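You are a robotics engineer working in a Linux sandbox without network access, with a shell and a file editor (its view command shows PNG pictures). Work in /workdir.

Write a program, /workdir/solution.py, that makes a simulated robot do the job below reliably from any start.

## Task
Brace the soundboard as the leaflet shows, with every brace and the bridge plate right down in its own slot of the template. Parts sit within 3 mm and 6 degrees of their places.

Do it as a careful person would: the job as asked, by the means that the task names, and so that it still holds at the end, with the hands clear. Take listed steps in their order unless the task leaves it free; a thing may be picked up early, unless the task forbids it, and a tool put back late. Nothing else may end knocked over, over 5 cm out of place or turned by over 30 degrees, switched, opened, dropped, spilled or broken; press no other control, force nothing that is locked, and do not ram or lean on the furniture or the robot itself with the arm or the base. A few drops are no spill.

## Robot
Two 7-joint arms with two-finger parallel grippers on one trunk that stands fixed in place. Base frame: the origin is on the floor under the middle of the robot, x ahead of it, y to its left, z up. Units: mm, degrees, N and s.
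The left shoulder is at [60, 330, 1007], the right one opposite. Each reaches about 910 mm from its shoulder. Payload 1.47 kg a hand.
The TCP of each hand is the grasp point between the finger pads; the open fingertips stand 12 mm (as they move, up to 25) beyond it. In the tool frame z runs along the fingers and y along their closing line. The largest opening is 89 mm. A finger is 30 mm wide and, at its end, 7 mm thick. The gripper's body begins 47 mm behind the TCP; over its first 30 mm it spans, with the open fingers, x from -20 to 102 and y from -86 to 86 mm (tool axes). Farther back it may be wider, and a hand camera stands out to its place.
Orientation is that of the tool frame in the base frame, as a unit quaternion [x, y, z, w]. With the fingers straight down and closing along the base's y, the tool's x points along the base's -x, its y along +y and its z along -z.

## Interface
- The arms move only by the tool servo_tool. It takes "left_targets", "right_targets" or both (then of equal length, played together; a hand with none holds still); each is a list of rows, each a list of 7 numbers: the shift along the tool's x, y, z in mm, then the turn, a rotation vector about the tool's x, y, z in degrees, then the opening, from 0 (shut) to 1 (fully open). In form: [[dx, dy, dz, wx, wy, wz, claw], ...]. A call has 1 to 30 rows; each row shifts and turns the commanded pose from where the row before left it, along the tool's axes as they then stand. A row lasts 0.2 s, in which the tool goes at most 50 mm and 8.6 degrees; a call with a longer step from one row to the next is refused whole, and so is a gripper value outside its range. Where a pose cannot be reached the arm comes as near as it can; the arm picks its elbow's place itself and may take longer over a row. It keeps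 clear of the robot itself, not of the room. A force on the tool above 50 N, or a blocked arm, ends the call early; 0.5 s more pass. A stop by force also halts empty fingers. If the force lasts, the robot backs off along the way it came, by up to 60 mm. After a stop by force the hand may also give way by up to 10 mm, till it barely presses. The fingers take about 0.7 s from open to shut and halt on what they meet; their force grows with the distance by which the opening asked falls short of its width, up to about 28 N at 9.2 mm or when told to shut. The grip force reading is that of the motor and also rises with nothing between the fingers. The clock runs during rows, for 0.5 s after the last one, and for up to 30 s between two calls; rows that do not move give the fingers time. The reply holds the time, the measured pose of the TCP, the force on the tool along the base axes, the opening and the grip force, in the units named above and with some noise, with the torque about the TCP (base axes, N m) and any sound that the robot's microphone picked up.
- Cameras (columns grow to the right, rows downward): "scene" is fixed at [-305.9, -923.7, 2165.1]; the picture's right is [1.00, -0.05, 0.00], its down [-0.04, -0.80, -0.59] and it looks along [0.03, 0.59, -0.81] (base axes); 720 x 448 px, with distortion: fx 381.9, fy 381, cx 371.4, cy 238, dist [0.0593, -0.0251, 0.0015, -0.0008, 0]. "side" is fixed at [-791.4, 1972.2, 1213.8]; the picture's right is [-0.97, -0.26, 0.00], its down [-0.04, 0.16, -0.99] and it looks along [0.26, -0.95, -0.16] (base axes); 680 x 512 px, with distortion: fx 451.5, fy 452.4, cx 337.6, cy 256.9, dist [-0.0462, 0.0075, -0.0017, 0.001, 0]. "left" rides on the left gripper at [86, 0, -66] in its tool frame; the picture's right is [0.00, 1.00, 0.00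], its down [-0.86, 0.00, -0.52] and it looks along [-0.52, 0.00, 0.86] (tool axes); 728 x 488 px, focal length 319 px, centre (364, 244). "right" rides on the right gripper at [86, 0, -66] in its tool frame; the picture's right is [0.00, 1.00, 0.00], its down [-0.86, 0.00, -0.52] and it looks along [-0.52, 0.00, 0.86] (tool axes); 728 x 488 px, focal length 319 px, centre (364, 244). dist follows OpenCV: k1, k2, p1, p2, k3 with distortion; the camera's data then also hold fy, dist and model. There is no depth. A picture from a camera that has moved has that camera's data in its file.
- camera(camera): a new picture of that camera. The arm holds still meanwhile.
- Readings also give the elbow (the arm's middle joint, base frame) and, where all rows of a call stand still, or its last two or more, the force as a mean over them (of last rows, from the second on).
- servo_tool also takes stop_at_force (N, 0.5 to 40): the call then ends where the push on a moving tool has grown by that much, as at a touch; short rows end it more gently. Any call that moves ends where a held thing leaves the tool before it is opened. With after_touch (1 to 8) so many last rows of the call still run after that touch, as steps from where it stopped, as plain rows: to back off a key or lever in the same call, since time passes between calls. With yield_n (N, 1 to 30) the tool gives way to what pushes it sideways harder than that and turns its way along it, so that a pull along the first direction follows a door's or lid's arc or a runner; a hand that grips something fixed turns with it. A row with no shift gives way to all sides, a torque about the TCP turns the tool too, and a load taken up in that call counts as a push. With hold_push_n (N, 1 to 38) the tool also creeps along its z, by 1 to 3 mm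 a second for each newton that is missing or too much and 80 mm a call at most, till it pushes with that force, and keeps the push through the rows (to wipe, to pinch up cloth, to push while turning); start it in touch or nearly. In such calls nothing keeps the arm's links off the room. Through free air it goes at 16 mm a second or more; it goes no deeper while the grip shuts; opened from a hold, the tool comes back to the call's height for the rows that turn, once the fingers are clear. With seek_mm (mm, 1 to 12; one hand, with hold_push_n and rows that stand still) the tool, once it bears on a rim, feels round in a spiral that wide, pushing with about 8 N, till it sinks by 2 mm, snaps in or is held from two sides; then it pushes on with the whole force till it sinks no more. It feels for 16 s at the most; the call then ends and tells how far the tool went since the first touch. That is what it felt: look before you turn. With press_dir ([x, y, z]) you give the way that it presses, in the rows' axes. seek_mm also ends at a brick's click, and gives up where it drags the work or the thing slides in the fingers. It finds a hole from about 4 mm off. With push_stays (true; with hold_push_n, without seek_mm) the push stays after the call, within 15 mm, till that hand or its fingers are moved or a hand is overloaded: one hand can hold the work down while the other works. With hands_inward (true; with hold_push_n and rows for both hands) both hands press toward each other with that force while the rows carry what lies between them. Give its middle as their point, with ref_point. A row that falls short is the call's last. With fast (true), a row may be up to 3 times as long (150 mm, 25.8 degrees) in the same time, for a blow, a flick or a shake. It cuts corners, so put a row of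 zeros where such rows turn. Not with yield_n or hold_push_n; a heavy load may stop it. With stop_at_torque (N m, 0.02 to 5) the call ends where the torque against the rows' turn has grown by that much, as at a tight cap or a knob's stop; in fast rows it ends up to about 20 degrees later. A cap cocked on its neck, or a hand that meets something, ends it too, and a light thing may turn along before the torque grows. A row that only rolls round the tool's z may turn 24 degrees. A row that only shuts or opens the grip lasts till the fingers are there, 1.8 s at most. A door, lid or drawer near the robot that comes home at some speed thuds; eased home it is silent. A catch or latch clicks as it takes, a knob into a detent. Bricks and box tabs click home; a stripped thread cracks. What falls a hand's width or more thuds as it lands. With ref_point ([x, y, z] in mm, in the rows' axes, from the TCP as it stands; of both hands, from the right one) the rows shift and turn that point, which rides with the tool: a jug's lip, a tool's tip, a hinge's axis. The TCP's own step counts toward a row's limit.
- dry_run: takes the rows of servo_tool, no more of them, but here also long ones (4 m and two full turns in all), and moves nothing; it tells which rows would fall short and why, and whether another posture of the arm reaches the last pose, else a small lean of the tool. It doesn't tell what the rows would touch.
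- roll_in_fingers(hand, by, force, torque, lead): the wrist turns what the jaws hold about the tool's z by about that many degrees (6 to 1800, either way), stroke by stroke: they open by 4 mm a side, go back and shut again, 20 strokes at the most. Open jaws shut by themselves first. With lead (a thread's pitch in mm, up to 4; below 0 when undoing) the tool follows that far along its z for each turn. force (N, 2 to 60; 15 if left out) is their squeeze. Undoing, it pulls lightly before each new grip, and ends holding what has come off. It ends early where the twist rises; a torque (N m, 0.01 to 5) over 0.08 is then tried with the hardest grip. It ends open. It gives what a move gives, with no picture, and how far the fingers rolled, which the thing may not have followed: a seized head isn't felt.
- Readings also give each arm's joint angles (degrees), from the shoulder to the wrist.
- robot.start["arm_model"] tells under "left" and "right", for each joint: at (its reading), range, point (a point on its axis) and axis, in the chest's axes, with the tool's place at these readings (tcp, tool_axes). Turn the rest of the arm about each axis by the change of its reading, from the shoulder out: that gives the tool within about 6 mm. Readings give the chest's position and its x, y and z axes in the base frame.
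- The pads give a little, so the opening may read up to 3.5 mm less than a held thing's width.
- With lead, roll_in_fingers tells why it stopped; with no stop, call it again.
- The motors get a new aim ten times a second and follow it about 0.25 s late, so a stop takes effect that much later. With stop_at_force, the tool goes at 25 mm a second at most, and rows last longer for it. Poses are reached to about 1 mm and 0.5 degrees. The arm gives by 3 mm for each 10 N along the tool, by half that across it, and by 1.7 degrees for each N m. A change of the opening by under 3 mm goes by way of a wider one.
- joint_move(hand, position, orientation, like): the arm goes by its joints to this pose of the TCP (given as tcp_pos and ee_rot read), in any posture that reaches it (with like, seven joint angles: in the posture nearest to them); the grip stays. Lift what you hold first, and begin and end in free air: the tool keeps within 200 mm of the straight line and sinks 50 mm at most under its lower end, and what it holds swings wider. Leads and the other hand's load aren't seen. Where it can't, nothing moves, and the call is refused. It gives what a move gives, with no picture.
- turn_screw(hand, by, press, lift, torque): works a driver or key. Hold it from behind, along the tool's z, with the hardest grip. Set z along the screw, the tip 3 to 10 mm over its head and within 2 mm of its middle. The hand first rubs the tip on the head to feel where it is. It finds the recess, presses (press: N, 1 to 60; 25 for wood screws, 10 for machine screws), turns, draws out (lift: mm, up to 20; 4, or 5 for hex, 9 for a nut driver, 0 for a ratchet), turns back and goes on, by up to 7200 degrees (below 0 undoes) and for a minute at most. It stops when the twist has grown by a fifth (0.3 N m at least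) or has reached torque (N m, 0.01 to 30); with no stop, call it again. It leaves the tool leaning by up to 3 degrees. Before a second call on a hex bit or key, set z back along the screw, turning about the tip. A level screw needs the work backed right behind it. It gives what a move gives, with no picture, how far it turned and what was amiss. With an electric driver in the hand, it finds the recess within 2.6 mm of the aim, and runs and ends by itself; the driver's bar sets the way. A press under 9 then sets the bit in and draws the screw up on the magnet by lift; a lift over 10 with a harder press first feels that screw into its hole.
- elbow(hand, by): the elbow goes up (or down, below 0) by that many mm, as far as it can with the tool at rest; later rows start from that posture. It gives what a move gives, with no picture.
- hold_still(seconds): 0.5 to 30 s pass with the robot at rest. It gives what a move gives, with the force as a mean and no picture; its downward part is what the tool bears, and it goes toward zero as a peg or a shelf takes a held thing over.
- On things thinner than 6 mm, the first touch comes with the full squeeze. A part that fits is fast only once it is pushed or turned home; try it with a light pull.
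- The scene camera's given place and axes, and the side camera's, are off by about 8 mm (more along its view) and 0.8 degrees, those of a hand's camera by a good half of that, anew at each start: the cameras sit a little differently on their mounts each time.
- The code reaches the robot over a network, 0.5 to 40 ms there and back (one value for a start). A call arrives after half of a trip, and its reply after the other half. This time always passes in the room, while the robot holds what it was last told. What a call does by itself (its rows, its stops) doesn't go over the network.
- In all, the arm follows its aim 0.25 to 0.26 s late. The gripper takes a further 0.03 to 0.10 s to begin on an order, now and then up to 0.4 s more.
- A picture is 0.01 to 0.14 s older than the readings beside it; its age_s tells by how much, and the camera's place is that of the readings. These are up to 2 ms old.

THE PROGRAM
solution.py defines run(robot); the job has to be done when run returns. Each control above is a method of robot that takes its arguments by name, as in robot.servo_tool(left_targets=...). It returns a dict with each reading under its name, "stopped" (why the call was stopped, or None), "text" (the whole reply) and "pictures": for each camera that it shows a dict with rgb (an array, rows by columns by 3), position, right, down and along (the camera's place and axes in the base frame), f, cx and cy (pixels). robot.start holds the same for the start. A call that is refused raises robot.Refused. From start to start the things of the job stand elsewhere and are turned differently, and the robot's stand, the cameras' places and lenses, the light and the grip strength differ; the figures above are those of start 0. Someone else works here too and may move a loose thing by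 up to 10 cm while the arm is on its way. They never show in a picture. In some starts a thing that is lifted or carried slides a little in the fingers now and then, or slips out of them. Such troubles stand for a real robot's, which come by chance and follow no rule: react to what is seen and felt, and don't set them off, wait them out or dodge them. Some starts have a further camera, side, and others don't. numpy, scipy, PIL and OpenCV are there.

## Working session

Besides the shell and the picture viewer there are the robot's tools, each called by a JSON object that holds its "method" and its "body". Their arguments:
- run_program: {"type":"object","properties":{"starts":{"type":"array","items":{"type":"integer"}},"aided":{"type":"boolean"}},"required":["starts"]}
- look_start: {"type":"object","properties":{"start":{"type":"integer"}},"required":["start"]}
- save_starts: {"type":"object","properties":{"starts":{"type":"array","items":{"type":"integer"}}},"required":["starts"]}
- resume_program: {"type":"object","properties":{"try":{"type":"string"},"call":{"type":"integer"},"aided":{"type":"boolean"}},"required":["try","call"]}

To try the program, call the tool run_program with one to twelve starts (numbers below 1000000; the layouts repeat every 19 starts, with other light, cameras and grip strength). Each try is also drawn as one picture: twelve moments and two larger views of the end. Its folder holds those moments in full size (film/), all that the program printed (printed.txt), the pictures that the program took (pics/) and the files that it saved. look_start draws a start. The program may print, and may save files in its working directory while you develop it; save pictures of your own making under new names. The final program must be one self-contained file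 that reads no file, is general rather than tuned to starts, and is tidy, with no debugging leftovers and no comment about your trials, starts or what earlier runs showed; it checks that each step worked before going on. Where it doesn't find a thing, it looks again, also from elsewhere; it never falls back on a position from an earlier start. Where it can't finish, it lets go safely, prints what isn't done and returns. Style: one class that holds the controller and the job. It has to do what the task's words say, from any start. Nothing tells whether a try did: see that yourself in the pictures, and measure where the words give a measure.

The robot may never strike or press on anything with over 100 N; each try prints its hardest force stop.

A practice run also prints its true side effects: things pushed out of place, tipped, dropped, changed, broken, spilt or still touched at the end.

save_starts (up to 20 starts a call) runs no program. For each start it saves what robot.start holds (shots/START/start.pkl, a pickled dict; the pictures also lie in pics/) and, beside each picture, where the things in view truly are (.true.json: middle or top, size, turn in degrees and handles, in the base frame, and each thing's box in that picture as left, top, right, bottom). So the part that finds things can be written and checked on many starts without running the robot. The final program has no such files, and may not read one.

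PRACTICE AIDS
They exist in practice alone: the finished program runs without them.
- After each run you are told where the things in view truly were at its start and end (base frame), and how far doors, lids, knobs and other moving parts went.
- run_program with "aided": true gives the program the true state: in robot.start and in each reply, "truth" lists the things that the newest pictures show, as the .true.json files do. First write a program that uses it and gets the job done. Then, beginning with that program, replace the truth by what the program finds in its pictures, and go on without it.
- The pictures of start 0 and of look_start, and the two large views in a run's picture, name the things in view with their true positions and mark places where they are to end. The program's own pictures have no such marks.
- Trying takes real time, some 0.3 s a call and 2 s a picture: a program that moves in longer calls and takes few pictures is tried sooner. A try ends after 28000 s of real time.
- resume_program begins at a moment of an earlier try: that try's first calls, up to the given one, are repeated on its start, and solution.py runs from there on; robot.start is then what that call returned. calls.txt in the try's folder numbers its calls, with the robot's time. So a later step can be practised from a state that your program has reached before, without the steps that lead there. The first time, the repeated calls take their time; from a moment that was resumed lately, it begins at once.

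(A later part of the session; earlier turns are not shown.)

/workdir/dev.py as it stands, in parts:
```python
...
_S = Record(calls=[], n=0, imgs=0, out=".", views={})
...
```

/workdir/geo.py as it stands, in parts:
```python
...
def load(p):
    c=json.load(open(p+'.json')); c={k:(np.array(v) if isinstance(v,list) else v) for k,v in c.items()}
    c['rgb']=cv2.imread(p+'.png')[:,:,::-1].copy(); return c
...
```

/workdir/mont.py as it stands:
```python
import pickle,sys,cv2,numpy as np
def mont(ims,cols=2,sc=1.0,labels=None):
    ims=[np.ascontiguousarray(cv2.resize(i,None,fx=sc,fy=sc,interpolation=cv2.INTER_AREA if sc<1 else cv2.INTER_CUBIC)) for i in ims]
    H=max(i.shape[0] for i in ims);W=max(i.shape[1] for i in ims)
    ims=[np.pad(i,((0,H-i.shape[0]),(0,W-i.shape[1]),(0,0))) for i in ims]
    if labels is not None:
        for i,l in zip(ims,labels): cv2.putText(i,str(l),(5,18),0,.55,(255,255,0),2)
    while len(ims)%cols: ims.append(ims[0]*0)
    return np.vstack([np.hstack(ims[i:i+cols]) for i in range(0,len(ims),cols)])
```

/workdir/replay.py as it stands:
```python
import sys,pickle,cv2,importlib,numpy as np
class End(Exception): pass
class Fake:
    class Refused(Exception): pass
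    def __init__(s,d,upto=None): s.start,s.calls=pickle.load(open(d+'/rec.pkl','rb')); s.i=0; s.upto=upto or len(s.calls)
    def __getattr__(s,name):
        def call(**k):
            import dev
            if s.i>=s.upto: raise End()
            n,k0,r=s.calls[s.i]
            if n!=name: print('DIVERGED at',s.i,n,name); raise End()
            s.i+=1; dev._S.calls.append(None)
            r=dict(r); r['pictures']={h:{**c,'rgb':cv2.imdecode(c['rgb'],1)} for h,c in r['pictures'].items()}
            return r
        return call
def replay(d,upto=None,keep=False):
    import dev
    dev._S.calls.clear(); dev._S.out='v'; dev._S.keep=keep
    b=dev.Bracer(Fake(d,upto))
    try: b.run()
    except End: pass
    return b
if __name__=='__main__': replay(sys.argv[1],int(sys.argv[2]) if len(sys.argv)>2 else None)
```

```bash
cd /workdir && grep -n "" runs/006_start0/printed.txt | sed -n '176,400p' | cut -c1-200 | grep -v "^[0-9]*:\[[0-9]*\] move.*w 88" | sed -n '1,140p'; python3 - <<'E'
import pickle
s,c=pickle.load(open('/workdir/runs/006_start0/rec.pkl','rb'))
for n in (298,299):
    print(c[n-1][0], len(list(c[n-1][1].values())[0])); print(c[n-1][2]['text'][:1200])
E
```

```text
176:[192] in hand 192 [ 0.09 -0.12  1.95 -0.    0.84 -0.14] 1.00 14
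177:[193] move left [-121.08 -344.63   71.43  -64.34  -23.92  179.74] err [ 0.25 -0.26  0.33 -0.15 -0.08 -0.25] F [-0.6, 0.0, -0.4] w 8.00 q7 -17.60 t 293.20 
178:[194] move left [ 90.34  20.54  69.98 -25.04 -24.03 179.38] err [ 1.35  0.95  2.41 -0.7   0.03  0.2 ] F [-0.5, 0.3, 0.1] w 8.00 q7 -14.90 t 297.40 
179:[195] move left [  89.15   22.93   44.38  -24.72  -23.86 -179.89] err [-0.39 -0.71  1.2   0.16 -0.14 -0.1 ] F [-0.3, 0.4, -0.3] w 8.00 q7 -15.40 t 298.90 
180:[197] in hand 197 [ 0.24 -0.08  1.84 -0.   -0.04 -0.1 ] 1.00 14
181:[198] move left [  89.05   22.62   36.88  -24.73  -24.23 -179.92] err [ 2.29 -0.4  -4.72  0.12  0.23 -0.09] F [-0.5, 0.0, 0.7] w 8.00 q7 -15.60 t 303.80 stopped in row 15 (left hand): the force on
182:[198] touch 1.25 [ 0.31  0.45  1.25  0.07 -0.23  0.13] [-0.5, 0.0, 0.7] [0.01, 0.0, 0.01]
183:[199] move left [ 89.05  22.82  36.28 -24.68 -24.28 179.84] err [ 1.97 -0.58 -4.21 -0.1   0.28 -0.13] F [-1.2, 0.6, 0.2] w 8.00 q7 -15.80 t 306.90 stopped in row 11 (left hand): the force on the t
184:[199] touch 0.65 [ 0.26  0.49  0.66 -0.15 -0.28  0.08] [-1.2, 0.6, 0.2] [0.0, 0.02, 0.01]
185:[200] move left [ 89.35  22.72  36.68 -24.68 -24.28 179.84] err [ 1.78 -0.61 -4.73 -0.1   0.28 -0.13] F [-0.3, 0.2, 0.2] w 8.00 q7 -15.70 t 309.20 stopped in row 9 (left hand): the force on the to
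186:[200] touch 1.05 [ 0.57  0.52  1.06 -0.15 -0.28  0.08] [-0.3, 0.2, 0.2] [-0.01, 0.02, 0.02]
187:[201] move left [ 89.15  22.62  35.38 -24.7  -24.04 179.91] err [ 2.4  -0.44 -3.03 -0.04  0.04 -0.12] F [-1.9, 0.6, 6.2] w 8.00 q7 -15.60 t 311.90 
188:[201] touch -0.25 [ 0.28  0.39 -0.25 -0.09 -0.04  0.09] [-1.9, 0.6, 6.2] [0.05, 0.2, -0.05]
189:[203] move left [ 89.74  22.94  65.28 -24.68 -24.17 179.81] err [ 0.54 -0.53  0.35  0.    0.    0.  ] F [-0.4, 0.5, 0.7] w 16.90 q7 -15.00 t 314.90 
192:[209] inspect finger brace [206, 209] [ 0.07  0.47 -0.58 -0.    0.57  0.08] 1.00 112
193:[209] ===== finger brace
195:[211] plan finger brace right cost 0.28 from [-171.35 -446.45  -21.     -3.18    0.      0.  ] to [-90.6   21.47   0.    24.83   0.     0.  ] grip [  0.     0.    30.87   0.     0.   180.  ]
197:[214] fresh 214 [0.17 0.11 0.   0.   0.   0.01] 1.00 61
198:[215] move right [-171.85 -447.35   34.28   -2.97    0.18  179.77] err [-0.52  0.99 -0.41 -0.23 -0.18 -0.19] F [-0.3, 0.2, 1.4] w 17.90 q7 -22.20 t 329.50 
199:[216] move right [-171.34 -446.35   10.38   -2.97    0.18  179.77] err [-0.07 -0.04 -0.51 -0.23 -0.18 -0.19] F [0.0, -0.3, 0.3] w 17.90 q7 -25.60 t 331.40 
200:[217] gripped 8.10 27.70 [-0.9, -0.2, 0.6] rel [-0.06 -0.04 -0.41 -0.23 -0.18 -0.19]
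201:[219] in hand 219 [ 1.36 -0.15  0.74 -0.   -1.43  0.16] 1.00 11
202:[220] move right [-172.18 -446.36   67.78   -2.97   -0.04  179.78] err [-0.84  0.01 -0.5  -0.22  0.04 -0.19] F [-0.2, -0.3, 0.6] w 8.10 q7 -16.90 t 335.10 
203:[221] move right [-89.26  20.66  68.88  24.61  -0.26 179.94] err [ 0.94  1.3  -1.59 -0.06  0.26  0.22] F [0.1, -1.0, 0.0] w 8.10 q7 1.20 t 339.70 
204:[222] move right [ -90.54   22.06   41.57   24.61   -0.17 -179.92] err [ 0.36 -0.51 -0.29  0.08  0.17  0.22] F [-0.2, 0.3, 0.0] w 8.10 q7 1.00 t 341.20 
205:[224] in hand 224 [ 0.16 -0.04 -0.11  0.    0.14 -0.07] 1.00 11
206:[225] move right [-90.34  21.56  34.27  24.61  -0.15 179.96] err [ 0.34  0.03 -6.99 -0.04  0.15  0.22] F [-0.7, -1.2, -0.3] w 8.10 q7 0.90 t 345.60 stopped in row 13 (right hand): the force on the
207:[225] touch 2.99 [ 0.42 -0.05  2.99 -0.04 -0.15 -0.22] [-0.7, -1.2, -0.3] [0.01, 0.02, 0.01]
208:[226] move right [ -90.44   21.56   34.27   24.61   -0.4  -179.97] err [ 0.25 -0.01 -6.99  0.03  0.4   0.22] F [0.9, 1.0, 0.1] w 8.10 q7 0.90 t 348.00 stopped in row 9 (right hand): the force on t
209:[226] touch 2.99 [ 0.46  0.03  2.99  0.03 -0.4  -0.22] [0.9, 1.0, 0.1] [0.01, -0.01, 0.01]
210:[227] move right [ -89.24   22.06   35.88   24.61   -0.22 -179.7 ] err [ 0.85  0.04 -8.59  0.3   0.22  0.22] F [0.3, -0.1, -0.4] w 8.10 q7 1.00 t 350.30 stopped in row 9 (right hand): the force on
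211:[227] touch 4.59 [ 1.67  0.13  4.59  0.3  -0.22 -0.22] [0.3, -0.1, -0.4] [-0.01, -0.04, 0.0]
212:[228] move right [-91.14  21.36  33.47  25.08  -0.24 179.83] err [ 0.23 -0.13 -6.19 -0.17  0.24 -0.25] F [0.3, -0.1, 0.5] w 8.10 q7 0.80 t 353.30 stopped in row 12 (right hand): the force on the t
213:[228] touch 2.19 [-0.34  0.03  2.19 -0.17 -0.24  0.25] [0.3, -0.1, 0.5] [-0.01, 0.02, 0.0]
214:[229] move right [ -90.64   21.86   34.37   25.08   -0.06 -179.9 ] err [ 0.19  0.33 -7.09  0.1   0.06 -0.25] F [-1.0, 0.0, 0.0] w 8.10 q7 0.90 t 355.80 stopped in row 10 (right hand): the force on
215:[229] touch 3.09 [ 0.23  0.43  3.09  0.1  -0.06  0.25] [-1.0, 0.0, 0.0] [-0.04, -0.02, -0.01]
216:[230] move right [ -90.64   20.96   33.97   25.08   -0.06 -179.9 ] err [-0.19 -0.25 -6.69  0.1   0.06 -0.25] F [-0.3, -0.6, 0.0] w 8.10 q7 0.90 t 358.60 stopped in row 12 (right hand): the force o
217:[230] touch 2.69 [-0.15 -0.39  2.69  0.1  -0.06  0.25] [-0.3, -0.6, 0.0] [0.05, 0.03, 0.02]
218:[231] move right [ -89.04   21.46   35.48   25.08   -0.06 -179.9 ] err [ 0.08  0.66 -8.19  0.1   0.06 -0.25] F [-0.8, -0.6, 0.4] w 8.10 q7 1.00 t 360.90 stopped in row 9 (right hand): the force on
219:[231] touch 4.19 [ 1.51 -0.61  4.19  0.1  -0.06  0.25] [-0.8, -0.6, 0.4] [0.02, 0.0, 0.02]
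220:[232] move right [ -90.94   20.96   31.17   24.97    0.16 -179.85] err [ 0.94  0.32 -3.89  0.15 -0.16 -0.14] F [-1.1, -0.6, 4.2] w 8.10 q7 1.00 t 364.40 
221:[232] touch -0.11 [-0.54 -0.24 -0.11  0.15  0.16  0.14] [-1.1, -0.6, 4.2] [-0.08, 0.2, 0.03]
222:[234] move right [-91.16  20.66  57.57  24.97  -0.04 179.99] err [-0.15  0.04  3.7   0.   -0.    0.  ] F [0.2, 0.4, -0.2] w 16.90 q7 1.50 t 367.20 
225:[240] inspect finger brace [237, 240] [ 0.05 -0.37 -0.76  0.    0.27  0.06] 1.00 112
226:[240] ===== wide brace
228:[242] plan wide brace left cost 11.89 from [-91.93 360.92 -21.   178.98   0.     0.  ] to [   0.   -163.16    0.    180.      0.      0.  ] grip [-16.05  -0.    34.99 180.   -24.   180.  ]
230:[245] fresh 245 [ 0.39 -0.18  0.    0.    0.   -0.06] 1.00 136
231:[246] move left [-76.25 360.42  38.47  -1.05 -24.03 179.83] err [ 0.01  0.32 -0.52 -0.17  0.03  0.01] F [0.5, 0.4, -0.2] w 23.30 q7 -51.10 t 382.40 
232:[247] move left [-75.85 360.11  13.87  -1.05 -24.03 179.83] err [ 0.14  0.63  0.19 -0.17  0.03  0.01] F [-1.2, -0.5, 0.2] w 23.30 q7 -56.70 t 384.30 
233:[248] gripped 12.90 27.20 [0.5, -0.8, 0.2] rel [ 0.27  0.72  0.14 -0.17  0.03  0.01]
234:[250] in hand 250 [-0.63  0.44  0.01  0.   -0.8   0.05] 1.00 52
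235:[251] move left [-75.76 358.94  70.67  -1.05 -24.03 179.83] err [-0.11  1.79  0.28 -0.17  0.03  0.01] F [-0.3, -0.4, 0.1] w 12.90 q7 -43.20 t 388.10 
236:[252] move left [  16.23 -164.51   70.76   -0.14  -23.91  179.99] err [-0.2   1.35  0.13 -0.07 -0.09  0.13] F [0.8, -0.2, 0.0] w 12.90 q7 32.00 t 393.20 
237:[253] move left [  16.34 -163.63   44.46   -0.27  -23.91 -179.98] err [-0.23  0.47  0.45 -0.09 -0.09  0.24] F [0.4, 0.4, -0.5] w 12.90 q7 32.20 t 394.70 
238:[255] in hand 255 [-0.11  0.05  0.48 -0.   -0.24 -0.1 ] 1.00 52
239:[256] move left [  15.84 -162.83   34.76   -0.27  -24.14 -179.98] err [ 1.07 -0.33 -3.68 -0.09  0.14  0.24] F [1.6, -0.1, 2.4] w 12.90 q7 32.30 t 399.40 
240:[256] touch -0.21 [ 0.44 -0.41 -0.24 -0.02  0.14 -0.26] [1.6, -0.1, 2.4] [-0.07, 0.14, 0.04]
241:[258] move left [  14.63 -163.42   64.46    0.32  -24.14 -179.99] err [-0.85 -0.12 -1.04  0.11  0.    0.02] F [-0.6, 0.1, 0.4] w 21.80 q7 32.80 t 402.00 
244:[264] inspect wide brace [261, 264] [ 0.46 -0.26 -0.69  0.   -0.37 -0.27] 1.00 267
245:[264] ===== stub brace
246:[265] plan stub brace left cost 37.25 from [ -56.47 -332.42  -21.     -5.73    0.      0.  ] to [125.68  72.52   0.   -24.83   0.     0.  ] grip [ -8.71   0.    35.     0.   -35.   180.  ]
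248:[268] fresh 268 [-0.16  0.28  0.    0.    0.   -0.3 ] 1.00 42
249:[269] move left [ -65.06 -331.38   38.94   -5.97  -34.99 -179.84] err [ 0.65  0.01 -0.69  0.13 -0.01  0.03] F [-0.8, -1.0, 0.1] w 17.50 q7 51.10 t 413.10 
250:[270] move left [ -65.56 -332.5    14.64   -5.97  -34.99 -179.84] err [ 0.17  1.16 -0.67  0.13 -0.01  0.03] F [0.4, 1.2, 0.5] w 17.50 q7 52.30 t 415.00 
251:[271] gripped 7.90 28.00 [0.3, -0.8, 1.0] rel [ 0.14  1.17 -0.81 -0.23 -0.02 -0.33]
252:[273] in hand 273 [-0.36 -0.07  1.47 -0.    0.73 -0.03] 1.00 10
253:[274] move left [ -66.07 -331.36   71.74   -5.52  -34.87  179.53] err [-0.43  0.09 -0.3  -0.24 -0.13 -0.33] F [0.4, 0.3, -1.3] w 7.90 q7 50.10 t 418.80 
254:[275] move left [118.67  74.43  72.66 -24.85 -35.19 179.97] err [ 2.08  1.21  0.33 -0.05  0.19  0.02] F [0.3, 0.6, 0.0] w 7.90 q7 -26.90 t 423.20 
255:[276] move left [118.18  75.81  46.46 -24.85 -35.19 179.97] err [ 1.12  0.16 -0.09 -0.05  0.19  0.02] F [-1.6, -0.6, -0.1] w 7.90 q7 -28.00 t 424.70 
256:[278] in hand 278 [-0.37 -0.09  1.35 -0.    0.78 -0.03] 1.00 10
257:[279] move left [ 117.68   75.91   35.06  -25.07  -35.4  -179.79] err [ 2.21  0.29 -2.51  0.07  0.4   0.2 ] F [-0.5, 0.1, 3.4] w 7.90 q7 -28.50 t 429.40 
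258:[279] touch -0.68 [ 0.62 -0.2  -0.62  0.17 -0.4  -0.12] [-0.5, 0.1, 3.4] [0.01, 0.02, 0.01]
259:[281] move left [ 118.48   76.22   64.66  -24.85  -34.92 -179.97] err [ 0.9   0.32 -0.47  0.09 -0.16  0.  ] F [0.2, 0.0, -0.2] w 16.60 q7 -27.00 t 432.10 
262:[287] inspect stub brace [284, 287] [ 0.57 -0.22 -0.71  0.    0.36 -0.41] 1.00 84
263:[287] ===== stub brace
265:[289] plan stub brace right cost 1.00 from [ -27.82 -419.15  -21.    -15.55    0.      0.  ] to [-125.68   72.52    0.     24.83    0.      0.  ] grip [ -5.     0.    30.87   0.     0.   180.  ]
267:[292] fresh 292 [-0.14  0.43  0.    0.    0.   -0.22] 1.00 47
268:[293] move right [ -33.36 -417.73   34.38  -15.5     0.05  179.77] err [-0.69  0.28 -0.51 -0.23 -0.05  0.07] F [-0.6, 0.4, 1.2] w 17.20 q7 40.50 t 448.90 
269:[294] move right [ -33.14 -418.13    8.88  -15.5     0.16  179.76] err [-0.38  0.61  0.99 -0.24 -0.16  0.07] F [0.6, -0.2, 0.1] w 17.20 q7 41.60 t 450.80 
270:[295] gripped 8.00 27.50 [-1.0, -0.2, -0.4] rel [-0.25  0.68  0.99 -0.23 -0.05  0.07]
271:[297] in hand 297 [ 0.35 -0.07  0.38 -0.   -0.55  0.02] 1.00 7
272:[298] move right [ -34.08 -417.73   65.48  -15.5     0.16  179.76] err [-1.13  0.48  0.4  -0.24 -0.16  0.07] F [-0.5, 1.0, 0.2] w 8.00 q7 38.90 t 454.80 
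273:[299] move right [-119.56    7.35   65.75   19.71   -0.44 -179.73] err [-16.56  61.71   0.13   0.25   0.45   5.12] F [-0.9, 0.3, 0.3] w 8.00 q7 53.20 t 459.90 
274:[299] LOST
277:[305] ===== stub brace
278:[306] plan stub brace right cost 26.70 from [ 102.12 -360.86  -21.   -169.67    0.      0.  ] to [  64.05 -119.1     0.    -90.      0.      0.  ] grip [ -1.29  -0.    35.   180.   -35.   180.  ]
280:[309] fresh 309 [ 0.45 -0.43  0.    0.    0.   -0.21] 1.00 46
281:[310] move right [ 103.63 -359.81   37.28   10.63  -35.08  179.89] err [ 0.12 -0.49  0.97  0.13  0.08 -0.34] F [0.1, 0.7, 0.5] w 18.30 q7 38.90 t 473.50 
282:[311] move right [ 103.94 -359.3    13.58   10.05  -35.08  179.84] err [ 0.62 -0.93  0.95 -0.26  0.08  0.13] F [0.9, 0.3, 1.5] w 18.30 q7 40.50 t 475.20 
283:[312] gripped 8.10 27.50 [0.3, 0.0, -0.8] rel [ 0.67 -0.83  0.86 -0.26  0.08  0.13]
284:[314] in hand 314 [ 0.05 -0.    0.73 -0.   -1.38 -0.02] 1.00 5
285:[315] move right [ 104.7  -360.21   70.98   10.05  -35.08  179.84] err [ 0.67  0.1   0.1  -0.26  0.08  0.13] F [0.2, 0.6, 0.0] w 8.10 q7 38.30 t 479.00 
286:[316] move right [  65.36 -117.61   70.87   90.01  -35.16 -179.95] err [-0.58  1.31 -0.64  0.05  0.16 -0.01] F [0.7, -0.5, 0.1] w 8.10 q7 -56.70 t 482.50 
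287:[317] move right [  64.28 -115.21   45.97   90.01  -35.16 -179.95] err [ 2.02  0.23 -0.16  0.05  0.16 -0.01] F [0.7, -0.1, -0.1] w 8.10 q7 -57.30 t 484.00 
288:[319] in hand 319 [-0.12 -0.    0.13 -0.   -0.28  0.  ] 1.00 5
289:[320] move right [  65.38 -117.21   40.17   89.97  -35.49  179.38] err [ 5.08  1.33 -8.03 -0.64  0.49  0.03] F [2.0, 1.6, 2.9] w 8.10 q7 -57.30 t 488.50 stopped in row 14 (right hand): the force o
290:[320] touch 5.49 [ 0.14  1.62  5.48  0.51  0.49 -0.39] [2.0, 1.6, 2.9] [0.04, -0.07, -0.05]
291:[321] move right [  65.38 -117.21   40.17   90.28  -35.23  179.2 ] err [ 5.08  1.33 -8.03 -0.64  0.23 -0.23] F [4.1, -0.1, 1.5] w 8.10 q7 -57.30 t 491.60 stopped in row 13 (right hand): the force 
292:[321] touch 5.49 [ 0.3   1.72  5.49  0.66  0.23 -0.18] [4.1, -0.1, 1.5] [-0.02, -0.12, -0.07]
293:[322] move right [  63.68 -116.21   35.37   89.88  -35.16  179.92] err [ 3.72 -0.37 -3.12 -0.15  0.16  0.1 ] F [-2.5, -1.2, 7.0] w 8.10 q7 -57.40 t 495.10 
294:[322] touch 0.69 [-0.65 -0.33  0.69  0.07  0.16 -0.17] [-2.5, -1.2, 7.0] [-0.1, 0.12, -0.03]
295:[323] move right [  64.38 -116.11   35.57   90.39  -35.16  179.93] err [ 2.77  0.33 -4.03  0.15  0.16 -0.32] F [-0.8, -0.3, 1.2] w 8.10 q7 -58.30 t 497.90 stopped in row 10 (right hand): the force
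296:[323] touch 0.89 [-0.75  0.38  0.89  0.06  0.16  0.34] [-0.8, -0.3, 1.2] [0.02, -0.01, 0.0]
297:[324] move right [  64.48 -116.71   35.47   90.29  -35.34  179.96] err [ 2.8  -0.27 -3.89  0.12  0.34 -0.24] F [-2.4, -1.6, 6.7] w 8.10 q7 -58.30 t 500.40 
298:[324] touch 0.79 [-0.26  0.47  0.78  0.03  0.34  0.27] [-2.4, -1.6, 6.7] [-0.08, 0.1, -0.01]
299:[325] move right [  64.08 -116.51   35.67   89.84  -34.82  179.76] err [ 3.08  0.73 -3.94 -0.33 -0.18  0.13] F [-0.2, 1.0, 0.6] w 8.10 q7 -57.10 t 502.90 stopped in row 10 (right hand): the force 
300:[325] touch 0.99 [-0.15  0.14  1.    0.2  -0.18 -0.29] [-0.2, 1.0, 0.6] [0.02, -0.01, 0.02]
301:[326] move right [  63.58 -116.81   35.57   89.85  -34.88 -179.99] err [ 3.92 -0.47 -3.23 -0.07 -0.12  0.12] F [-0.5, 2.6, 5.7] w 8.10 q7 -57.40 t 505.40 
302:[326] touch 0.89 [ 0.12 -0.48  0.9  -0.01 -0.12 -0.14] [-0.5, 2.6, 5.7] [0.14, 0.02, 0.05]
303:[327] move right [  63.98 -116.61   35.67   89.86  -34.62 -179.74] err [ 1.85 -0.07 -4.8   0.18 -0.38  0.12] F [-0.6, 1.4, 1.3] w 8.10 q7 -57.50 t 508.10 stopped in row 10 (right hand): the force 
304:[327] touch 0.99 [ 0.07 -0.2   1.01 -0.22 -0.38  0.01] [-0.6, 1.4, 1.3] [0.01, 0.06, -0.03]
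305:[329] move right [  65.17 -117.91   64.37   89.76  -34.13 -179.71] err [-0.94  0.98 -0.05 -0.02 -0.49  0.08] F [0.0, -0.9, 0.2] w 16.70 q7 -56.50 t 511.00 
308:[335] inspect stub brace [332, 335] [ 0.37 -0.07  0.03  0.   -0.04 -0.19] 1.00 84
309:[335] ===== stub brace
310:[336] plan stub brace right cost 11.40 from [  30.08 -335.43  -21.   -170.34    0.      0.  ] to [ -64.05 -119.1     0.    -90.      0.      0.  ] grip [ -5.    -0.    30.87 180.     0.   180.  ]
312:[339] fresh 339 [ 0.62 -0.58  0.    0.    0.   -0.26] 1.00 46
313:[340] move right [  34.43 -334.22   33.53    9.77    0.09  179.78] err [-0.34 -0.12  0.34 -0.22 -0.09 -0.12] F [-1.0, 0.6, 0.2] w 17.80 q7 26.10 t 522.20 
314:[341] move right [  34.54 -333.92   10.53    9.77    0.09  179.78] err [-0.17 -0.4  -0.66 -0.22 -0.09 -0.12] F [0.5, 0.0, -0.5] w 17.80 q7 26.50 t 523.90 
315:[342] gripped 8.20 27.60 [0.3, 0.1, -0.1] rel [-0.17 -0.4  -0.56 -0.22 -0.09 -0.12]
316:[344] in hand 344 [ 0.4  -0.    0.03  0.    0.08 -0.01] 1.00 2
317:[345] move right [  34.4  -334.22   68.03    9.77    0.09  179.89] err [-0.19 -0.12 -0.6  -0.11 -0.09 -0.12] F [-1.1, -0.3, -0.5] w 8.20 q7 25.50 t 527.70 
318:[346] move right [ -62.74 -114.44   67.38   89.85   -0.17  179.96] err [-0.16  1.31  0.05 -0.04  0.17  0.15] F [0.1, -0.4, 0.1] w 8.20 q7 -28.40 t 531.20 
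319:[347] move right [ -63.82 -114.14   41.68   89.85   -0.17  179.96] err [ 0.14  0.23 -0.25 -0.04  0.17  0.15] F [-0.2, -0.3, -0.3] w 8.20 q7 -27.50 t 532.90 
320:[349] in hand 349 [ 0.41 -0.    0.03 -0.    0.08 -0.  ] 1.00 2
321:[350] move right [ -63.82 -113.84   38.68   89.85   -0.17  179.96] err [  0.44   0.23 -11.25  -0.04   0.17   0.15] F [-0.7, 0.3, 0.2] w 8.20 q7 -27.50 t 536.50 stopped in row 10 (right hand): the 
322:[350] touch 7.25 [-0.53  0.24  7.24  0.04  0.17 -0.15] [-0.7, 0.3, 0.2] [-0.01, 0.02, 0.04]
323:[351] move right [ -63.52 -113.64   38.68   89.85   -0.17  179.96] err [  0.64   0.53 -11.25  -0.04   0.17   0.15] F [-0.2, 0.7, 0.5] w 8.20 q7 -27.60 t 538.70 stopped in row 8 (right hand): the f
324:[351] touch 7.25 [-0.73  0.54  7.24  0.04  0.17 -0.15] [-0.2, 0.7, 0.5] [0.0, 0.0, 0.0]
325:[352] move right [ -63.62 -114.64   38.68   89.85   -0.17  179.96] err [  0.34   0.43 -11.25  -0.04   0.17   0.15] F [-0.1, -0.2, 0.1] w 8.20 q7 -27.60 t 541.10 stopped in row 9 (right hand): the 
326:[352] touch 7.25 [ 0.27  0.44  7.24  0.04  0.17 -0.15] [-0.1, -0.2, 0.1] [-0.03, 0.01, -0.02]
327:[353] move right [ -63.22 -113.64   38.68   89.85   -0.17  179.96] err [ -0.06   0.83 -11.25  -0.04   0.17   0.15] F [-0.8, -0.3, 1.7] w 8.20 q7 -27.60 t 543.30 stopped in row 9 (right hand): the 
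328:[353] touch 7.25 [-0.73  0.84  7.24  0.04  0.17 -0.15] [-0.8, -0.3, 1.7] [0.01, -0.01, 0.0]
329:[354] move right [ -62.92 -115.04   38.68   89.85   -0.17  179.96] err [ -0.76   0.43 -11.25  -0.04   0.17   0.15] F [-0.5, 1.3, 1.4] w 8.20 q7 -27.70 t 545.70 stopped in row 9 (right hand): the f
330:[354] touch 7.25 [ 0.67  1.14  7.24  0.04  0.17 -0.15] [-0.5, 1.3, 1.4] [0.01, 0.01, -0.01]
331:[355] move right [ -64.32 -114.84   38.68   89.85   -0.17  179.96] err [ -0.56   0.43 -11.25  -0.04   0.17   0.15] F [-0.9, 0.3, 0.5] w 8.20 q7 -27.60 t 548.10 stopped in row 9 (right hand): the f
332:[355] touch 7.25 [ 0.47 -0.26  7.24  0.04  0.17 -0.15] [-0.9, 0.3, 0.5] [0.01, -0.01, -0.02]
333:[356] move right [ -64.02 -115.64   38.78   89.85   -0.17  179.96] err [  0.04   0.03 -11.35  -0.04   0.17   0.15] F [0.0, -0.1, 0.8] w 8.20 q7 -27.60 t 550.60 stopped in row 10 (right hand): the 
334:[356] touch 7.35 [ 1.27  0.04  7.34  0.04  0.17 -0.15] [0.0, -0.1, 0.8] [-0.02, -0.02, -0.03]
335:[357] move right [ -63.72 -113.04   38.68   89.85   -0.17  179.96] err [ -0.16   0.33 -11.25  -0.04   0.17   0.15] F [0.4, -0.2, -0.3] w 8.20 q7 -27.60 t 553.20 stopped in row 10 (right hand): the
336:[357] touch 7.25 [-1.33  0.34  7.24  0.04  0.17 -0.15] [0.4, -0.2, -0.3] [0.01, 0.01, 0.04]
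servo_tool 5
time_s: 454.8
left_tcp_pos: [360.0, 589.2, 1017.6]
left_ee_rot: [1.0, -0.002, 0.001, -0.003]
left_force: [0.0, -0.4, -0.3]
left_ft_torque: [0.01, 0.02, 0.0]
left_gripper_width: 88.8
left_grasp_force: 0.1
left_joint angles: [-5.8, -18.7, -30.7, 124.7, -10.1, 71.6, -32.2]
left_elbow: [6.6, 353.3, 1298.6]
right_tcp_pos: [635.9, -347.8, 826.3]
right_ee_rot: [0.991, -0.135, -0.002, 0.002]
right_force: [-0.5, 1.0, 0.2]
right_ft_torque: [0.0, -0.02, 0.01]
right_gripper_width: 8.0
right_grasp_force: 27.8
right_joint angles: [134.9, -43.9, -125.9, 98.5, -40.8, 59.7, 38.9]
right_elbow: [249.9, -460.9, 1196.7]
right joints allow a turn about the tool's z of: [160.0, -220.0]
chest position: [0.1, 0.0, 1007.1]
chest axes: [[1.0, 0.0, 0.0], [0.0, 1.0, 0.0], [0.0, 0.0, 1.0]]
servo_tool 21
time_s: 459.9
left_tcp_pos: [360.0, 589.2, 1017.7]
left_ee_rot: [1.0, -0.002, 0.001, -0.003]
left_force: [-1.0, 0.3, 0.0]
left_ft_torque: [-0.03, -0.04, 0.0]
left_gripper_width: 88.8
left_grasp_force: 0.1
left_joint angles: [-5.8, -18.7, -30.7, 124.7, -10.1, 71.6, -32.2]
left_elbow: [6.6, 353.3, 1298.6]
right_tcp_pos: [550.5, 77.3, 826.6]
right_ee_rot: [0.985, 0.171, 0.003, -0.003]
right_force: [-0.9, 0.3, 0.3]
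right_ft_torque: [0.0, -0.03, 0.03]
right_gripper_width: 8.0
right_grasp_force: 28.0
right_joint angles: [175.3, -81.5, -89.9, 77.5, -81.8, 91.4, 53.2]
right_elbow: [353.0, -303.2, 1046.9]
right hand out of reach, approached as far as the arm can: row 19 (row 19: joint 1 at its end (1 is at the shoulder); short by 14.0 mm and 1.0 degrees)
right joints allow a turn about the tool's z of: [120.0, -220.0]
chest position: [0.2, 0.0, 1007.1]
chest axes: [[1.0, 0.0, -0.0001], [0.0, 1.0, 0.0], [0.0001, 0.0, 1.0]]
```

```bash
cd /workdir && cat kin.py; python3 - <<'E'
import pickle,numpy as np
np.set_printoptions(precision=0,suppress=True,linewidth=200)
s,c=pickle.load(open('/workdir/runs/006_start0/rec.pkl','rb'))
print(s['arm_model']['right'])
print(s['arm_model']['left']['range'], s['arm_model']['left']['axis'])
last={h:np.zeros(3) for h in ('left','right')}
for i,(n,k,r) in enumerate(c):
    for h in last:
        if h+'_tcp_pos' in r and np.linalg.norm(np.array(r[h+'_tcp_pos'])-last[h])>120:
            last[h]=np.array(r[h+'_tcp_pos']); print(i+1,h,last[h],np.array(r[h+'_joint angles']),np.array(r[h+'_elbow']), [l for l in r['text'].split('\n') if 'reach' in l])
E
```

```text
import numpy as np, pickle
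from scipy.spatial.transform import Rotation as Rot
def fk(m,q):
    R=np.eye(3);t=np.zeros(3);ax=[];pts=[]
    for a,p,q0,qi in zip(m['axis'],m['point'],m['at'],q):
        a=np.array(a);a=a/np.linalg.norm(a);p=np.array(p)
        ax.append(R@a);pts.append(R@p+t)
        Ri=Rot.from_rotvec(a*np.radians(qi-q0)).as_matrix()
        t=R@(p-Ri@p)+t;R=R@Ri
    return R@np.array(m['tcp'])+t,R@np.array(m['tool_axes']).T,np.array(ax),np.array(pts)
{'at': [61.52, -21.0, -22.24, 117.67, -7.87, 81.96, -138.26], 'range': [[-175.0, 175.0], [-116.0, 118.0], [-175.0, 175.0], [-3.0, 181.0], [-175.0, 175.0], [-95.0, 178.0], [-175.0, 175.0]], 'point': [[60.0, -330.0, 0.0], [60.0, -330.0, 0.0], [9.9, -422.3, 273.5], [49.0, -391.9, 291.0], [317.2, -166.9, 319.1], [317.2, -166.9, 319.1], [373.9, -116.3, 222.1]], 'axis': [[0.0, 0.0, 1.0], [-0.879, 0.4768, 0.0], [-0.1708, -0.315, 0.9336], [-0.6451, 0.7519, 0.1356], [0.7389, 0.6592, -0.1399], [-0.6657, 0.7462, 0.0], [0.0, 0.0, -1.0]], 'slides': [False, False, False, False, False, False, False], 'tcp': [373.9, -116.3, 72.3], 'tool_axes': [[-1.0, 0.0, 0.0], [0.0, 1.0, 0.0], [0.0, 0.0, -1.0]]}
[[-175.0, 175.0], [-116.0, 118.0], [-175.0, 175.0], [-3.0, 181.0], [-175.0, 175.0], [-95.0, 178.0], [-175.0, 175.0]] [[0.0, 0.0, -1.0], [0.6278, 0.7783, 0.0], [0.2345, -0.1892, -0.9535], [0.4199, 0.9044, -0.0762], [-0.8806, 0.4263, 0.2068], [0.4357, 0.9001, 0.0], [0.0001, 0.0, 1.0]]
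1 left [ 360.  591. 1016.] [-13. -17. -25. 124.  -7.  71. -34.] [  17.  344. 1302.] []
1 right [ 374. -116. 1079.] [  62.  -21.  -22.  118.   -8.   82. -138.] [  48. -391. 1299.] []
2 right [622.  74. 967.] [ 53.  41. -29.  65.  21.  68. -64.] [ 218. -163. 1198.] []
5 right [636.   7. 858.] [ 52.  52. -32.  65.  15.  70. -64.] [ 241. -144. 1153.] []
17 right [590. 125. 918.] [ 79.  63. -66.  61.  36.  72. 124.] [ 161.  -70. 1121.] []
20 right [ 677. -268.  978.] [ 43.  45. -62.  72.  39.  84.  76.] [ 253. -211. 1195.] []
23 right [ 677. -429.  978.] [ 27.  46. -61.  70.  39.  85.  61.] [ 282. -266. 1196.] []
29 right [ 683. -252.  979.] [ 26.  35. -29.  70.  16.  79. -91.] [ 257. -261. 1219.] []
32 right [ 358. -590. 1016.] [ 15. -25. -48. 124. -18.  74. -25.] [ -20. -389. 1289.] []
33 left [653.  78. 966.] [ 19.  37.   6.  66.  -4.  78. -65.] [ 261.  253. 1211.] []
36 left [641. 132. 855.] [ 21.  38.   2.  82. -13.  66. -61.] [ 266.  248. 1206.] []
48 left [625.  24. 912.] [ 57.  47. -35.  68.   2.  75. 122.] [ 216.  139. 1177.] []
51 left [678. 423. 975.] [ 14.  35. -35.  72.  20.  78.  71.] [ 268.  309. 1221.] []
54 left [657. 577. 975.] [  2.  37. -38.  72.  23.  73.  56.] [ 268.  354. 1215.] []
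60 left [682. 414. 976.] [ -5.  32.  -3.  71.   2.  76. -99.] [ 256.  351. 1226.] []
64 left [625. 370. 831.] [ 11.  28. -17. 103.  10.  50. -13.] [ 242.  308. 1240.] []
73 left [644.  95. 829.] [ 25.  39.  -4.  85.   3.  56. -25.] [ 267.  239. 1201.] []
93 left [ 360.  590. 1018.] [ -6. -19. -31. 125. -10.  72. -32.] [   6.  352. 1299.] []
95 right [ 725. -219.  830.] [ 24.  53. -25.  65.  22.  67.   0.] [ 310. -246. 1149.] []
104 right [626.  26. 826.] [ 58.  57. -45.  67.  39.  70. 149.] [ 232. -123. 1134.] []
111 right [708.  16. 916.] [ 36.  47. -15.  62.  15.  57. -24.] [ 270. -191. 1169.] []
114 right [620. 123. 913.] [ 48.  49. -17.  58.  13.  64. -11.] [ 240. -148. 1161.] []
118 right [ 658. -413.  838.] [ 21.  28. -31. 112.  28.  28. -20.] [ 234. -288. 1243.] []
127 right [666.  57. 822.] [ 56.  53. -32.  74.  20.  44.  28.] [ 229. -129. 1146.] []
128 right [ 672. -423.  974.] [ 17.  35. -37.  74.  21.  77. -20.] [ 263. -303. 1223.] []
131 right [650.  45. 977.] [ 48.  44. -28.  58.  21.  72.  23.] [ 238. -173. 1183.] []
134 right [ 360. -590. 1019.] [ 31. -35. -58. 123. -29.  79. -16.] [ -38. -441. 1266.] []
136 left [608. 472. 833.] [  2.  28. -19. 103.  12.  50. -22.] [ 242.  339. 1239.] []
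145 left [677. 211. 826.] [ 19.  40. -10.  85.   8.  56. -15.] [ 275.  266. 1202.] []
162 left [502. 595. 832.] [ -21.   19.  -11.  117.    5.   45. -116.] [ 192.  390. 1264.] []
171 left [713. 251. 829.] [ 16.  46. -13.  74.  10.  61. -20.] [ 301.  272. 1174.] []
185 left [ 549. -273.  835.] [ 47.  56.   5.  63.   3.  38. -18.] [ 243.  126. 1126.] []
194 left [760.  90. 831.] [ 22.  47.  -4.  79.  12.  30. -15.] [ 294.  238. 1168.] []
210 left [ 361.  591. 1017.] [ -2. -19. -35. 124. -11.  72. -32.] [   5.  357. 1297.] []
212 right [ 498. -375.  831.] [ 54.  14. -61. 133.  18.  42. -16.] [ 155. -278. 1284.] []
221 right [581.  91. 830.] [ 58.  52. -32.  68.  27.  66.   1.] [ 221. -127. 1150.] []
241 right [ 360. -591. 1018.] [ 38. -41. -61. 122. -35.  83. -10.] [ -49. -474. 1243.] []
243 left [594. 432. 835.] [  9.  16. -18. 130.  37.  14. -43.] [ 188.  324. 1274.] []
252 left [686. -95. 832.] [ 56.  59. -32.  65.  17.  43.  32.] [ 235.  115. 1123.] []
266 left [ 606. -261.  836.] [ 68.  71. -38.  47.  10.  44.  50.] [ 202.   71. 1064.] []
275 left [789. 144. 834.] [ 11.  46.   4.  87.  17.  13. -27.] [ 302.  279. 1171.] []
288 left [ 360.  590. 1018.] [ -6. -19. -31. 125. -10.  72. -32.] [   7.  353. 1299.] []
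290 right [ 638. -348.  832.] [ 135.  -43. -126.   98.  -41.   60.   39.] [ 251. -458. 1200.] []
299 right [550.  77. 827.] [175. -82. -90.  78. -82.  91.  53.] [ 353. -303. 1047.] ['right hand out of reach, approached as far as the arm can: row 19 (row 19: joint 1 at its end (1 is at the shoulder); short by 14.0 mm and 1.0 degrees)']
300 right [ 656. -352.  960.] [130. -74. -77.  80. -76. 105.  33.] [ 275. -511. 1099.] []
303 right [651.  23. 977.] [176. -66. -92.  59. -72.  92.  56.] [ 332. -299. 1127.] ['right hand out of reach, approached as far as the arm can: row 10 (row 10: joint 1 at its end (1 is at the shoulder); short by 23.0 mm and 0.0 degrees)']
307 right [ 774. -290.  834.] [ 129.  -80. -100.   92. -101.   50.   37.] [ 283. -527. 1048.] []
316 right [735. -48. 832.] [162. -91. -87.  56. -64.  71. -57.] [ 352. -374. 1005.] []
337 right [ 705. -264.  830.] [ 146.  -71. -104.   73.  -68.   83.   25.] [ 321. -448. 1093.] []
346 right [607. -44. 828.] [160. -72. -99.  84. -71.  84. -28.] [ 344. -379. 1087.] []
366 right [ 362. -589. 1020.] [ 58. -68. -59. 119. -55. 104.   7.] [ -43. -578. 1142.] []
```

```bash
cd /workdir && python3 - <<'E'
from replay import *
import io,contextlib
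with contextlib.redirect_stdout(io.StringIO()):
    b=replay('runs/006_start0',None,True)
import dev
from mont import *
V=dev._S.views
ims=[]
ns=[344,349,219,224,314,319,143,148]
for n in ns:
    v=V[n]; im=v.rgb.copy()
    edge=cv2.morphologyEx(v.clear,cv2.MORPH_GRADIENT,np.ones((2,2)))>0
    im[edge]=(255,0,0)
    ims.append(cv2.resize(np.clip(im[130:488,274:454],0,255).astype(np.uint8),None,fx=2,fy=2,interpolation=cv2.INTER_CUBIC))
cv2.imwrite('v/a.png',mont(ims,4,1.,ns)[...,::-1])
E
```

```text
(no output)
```

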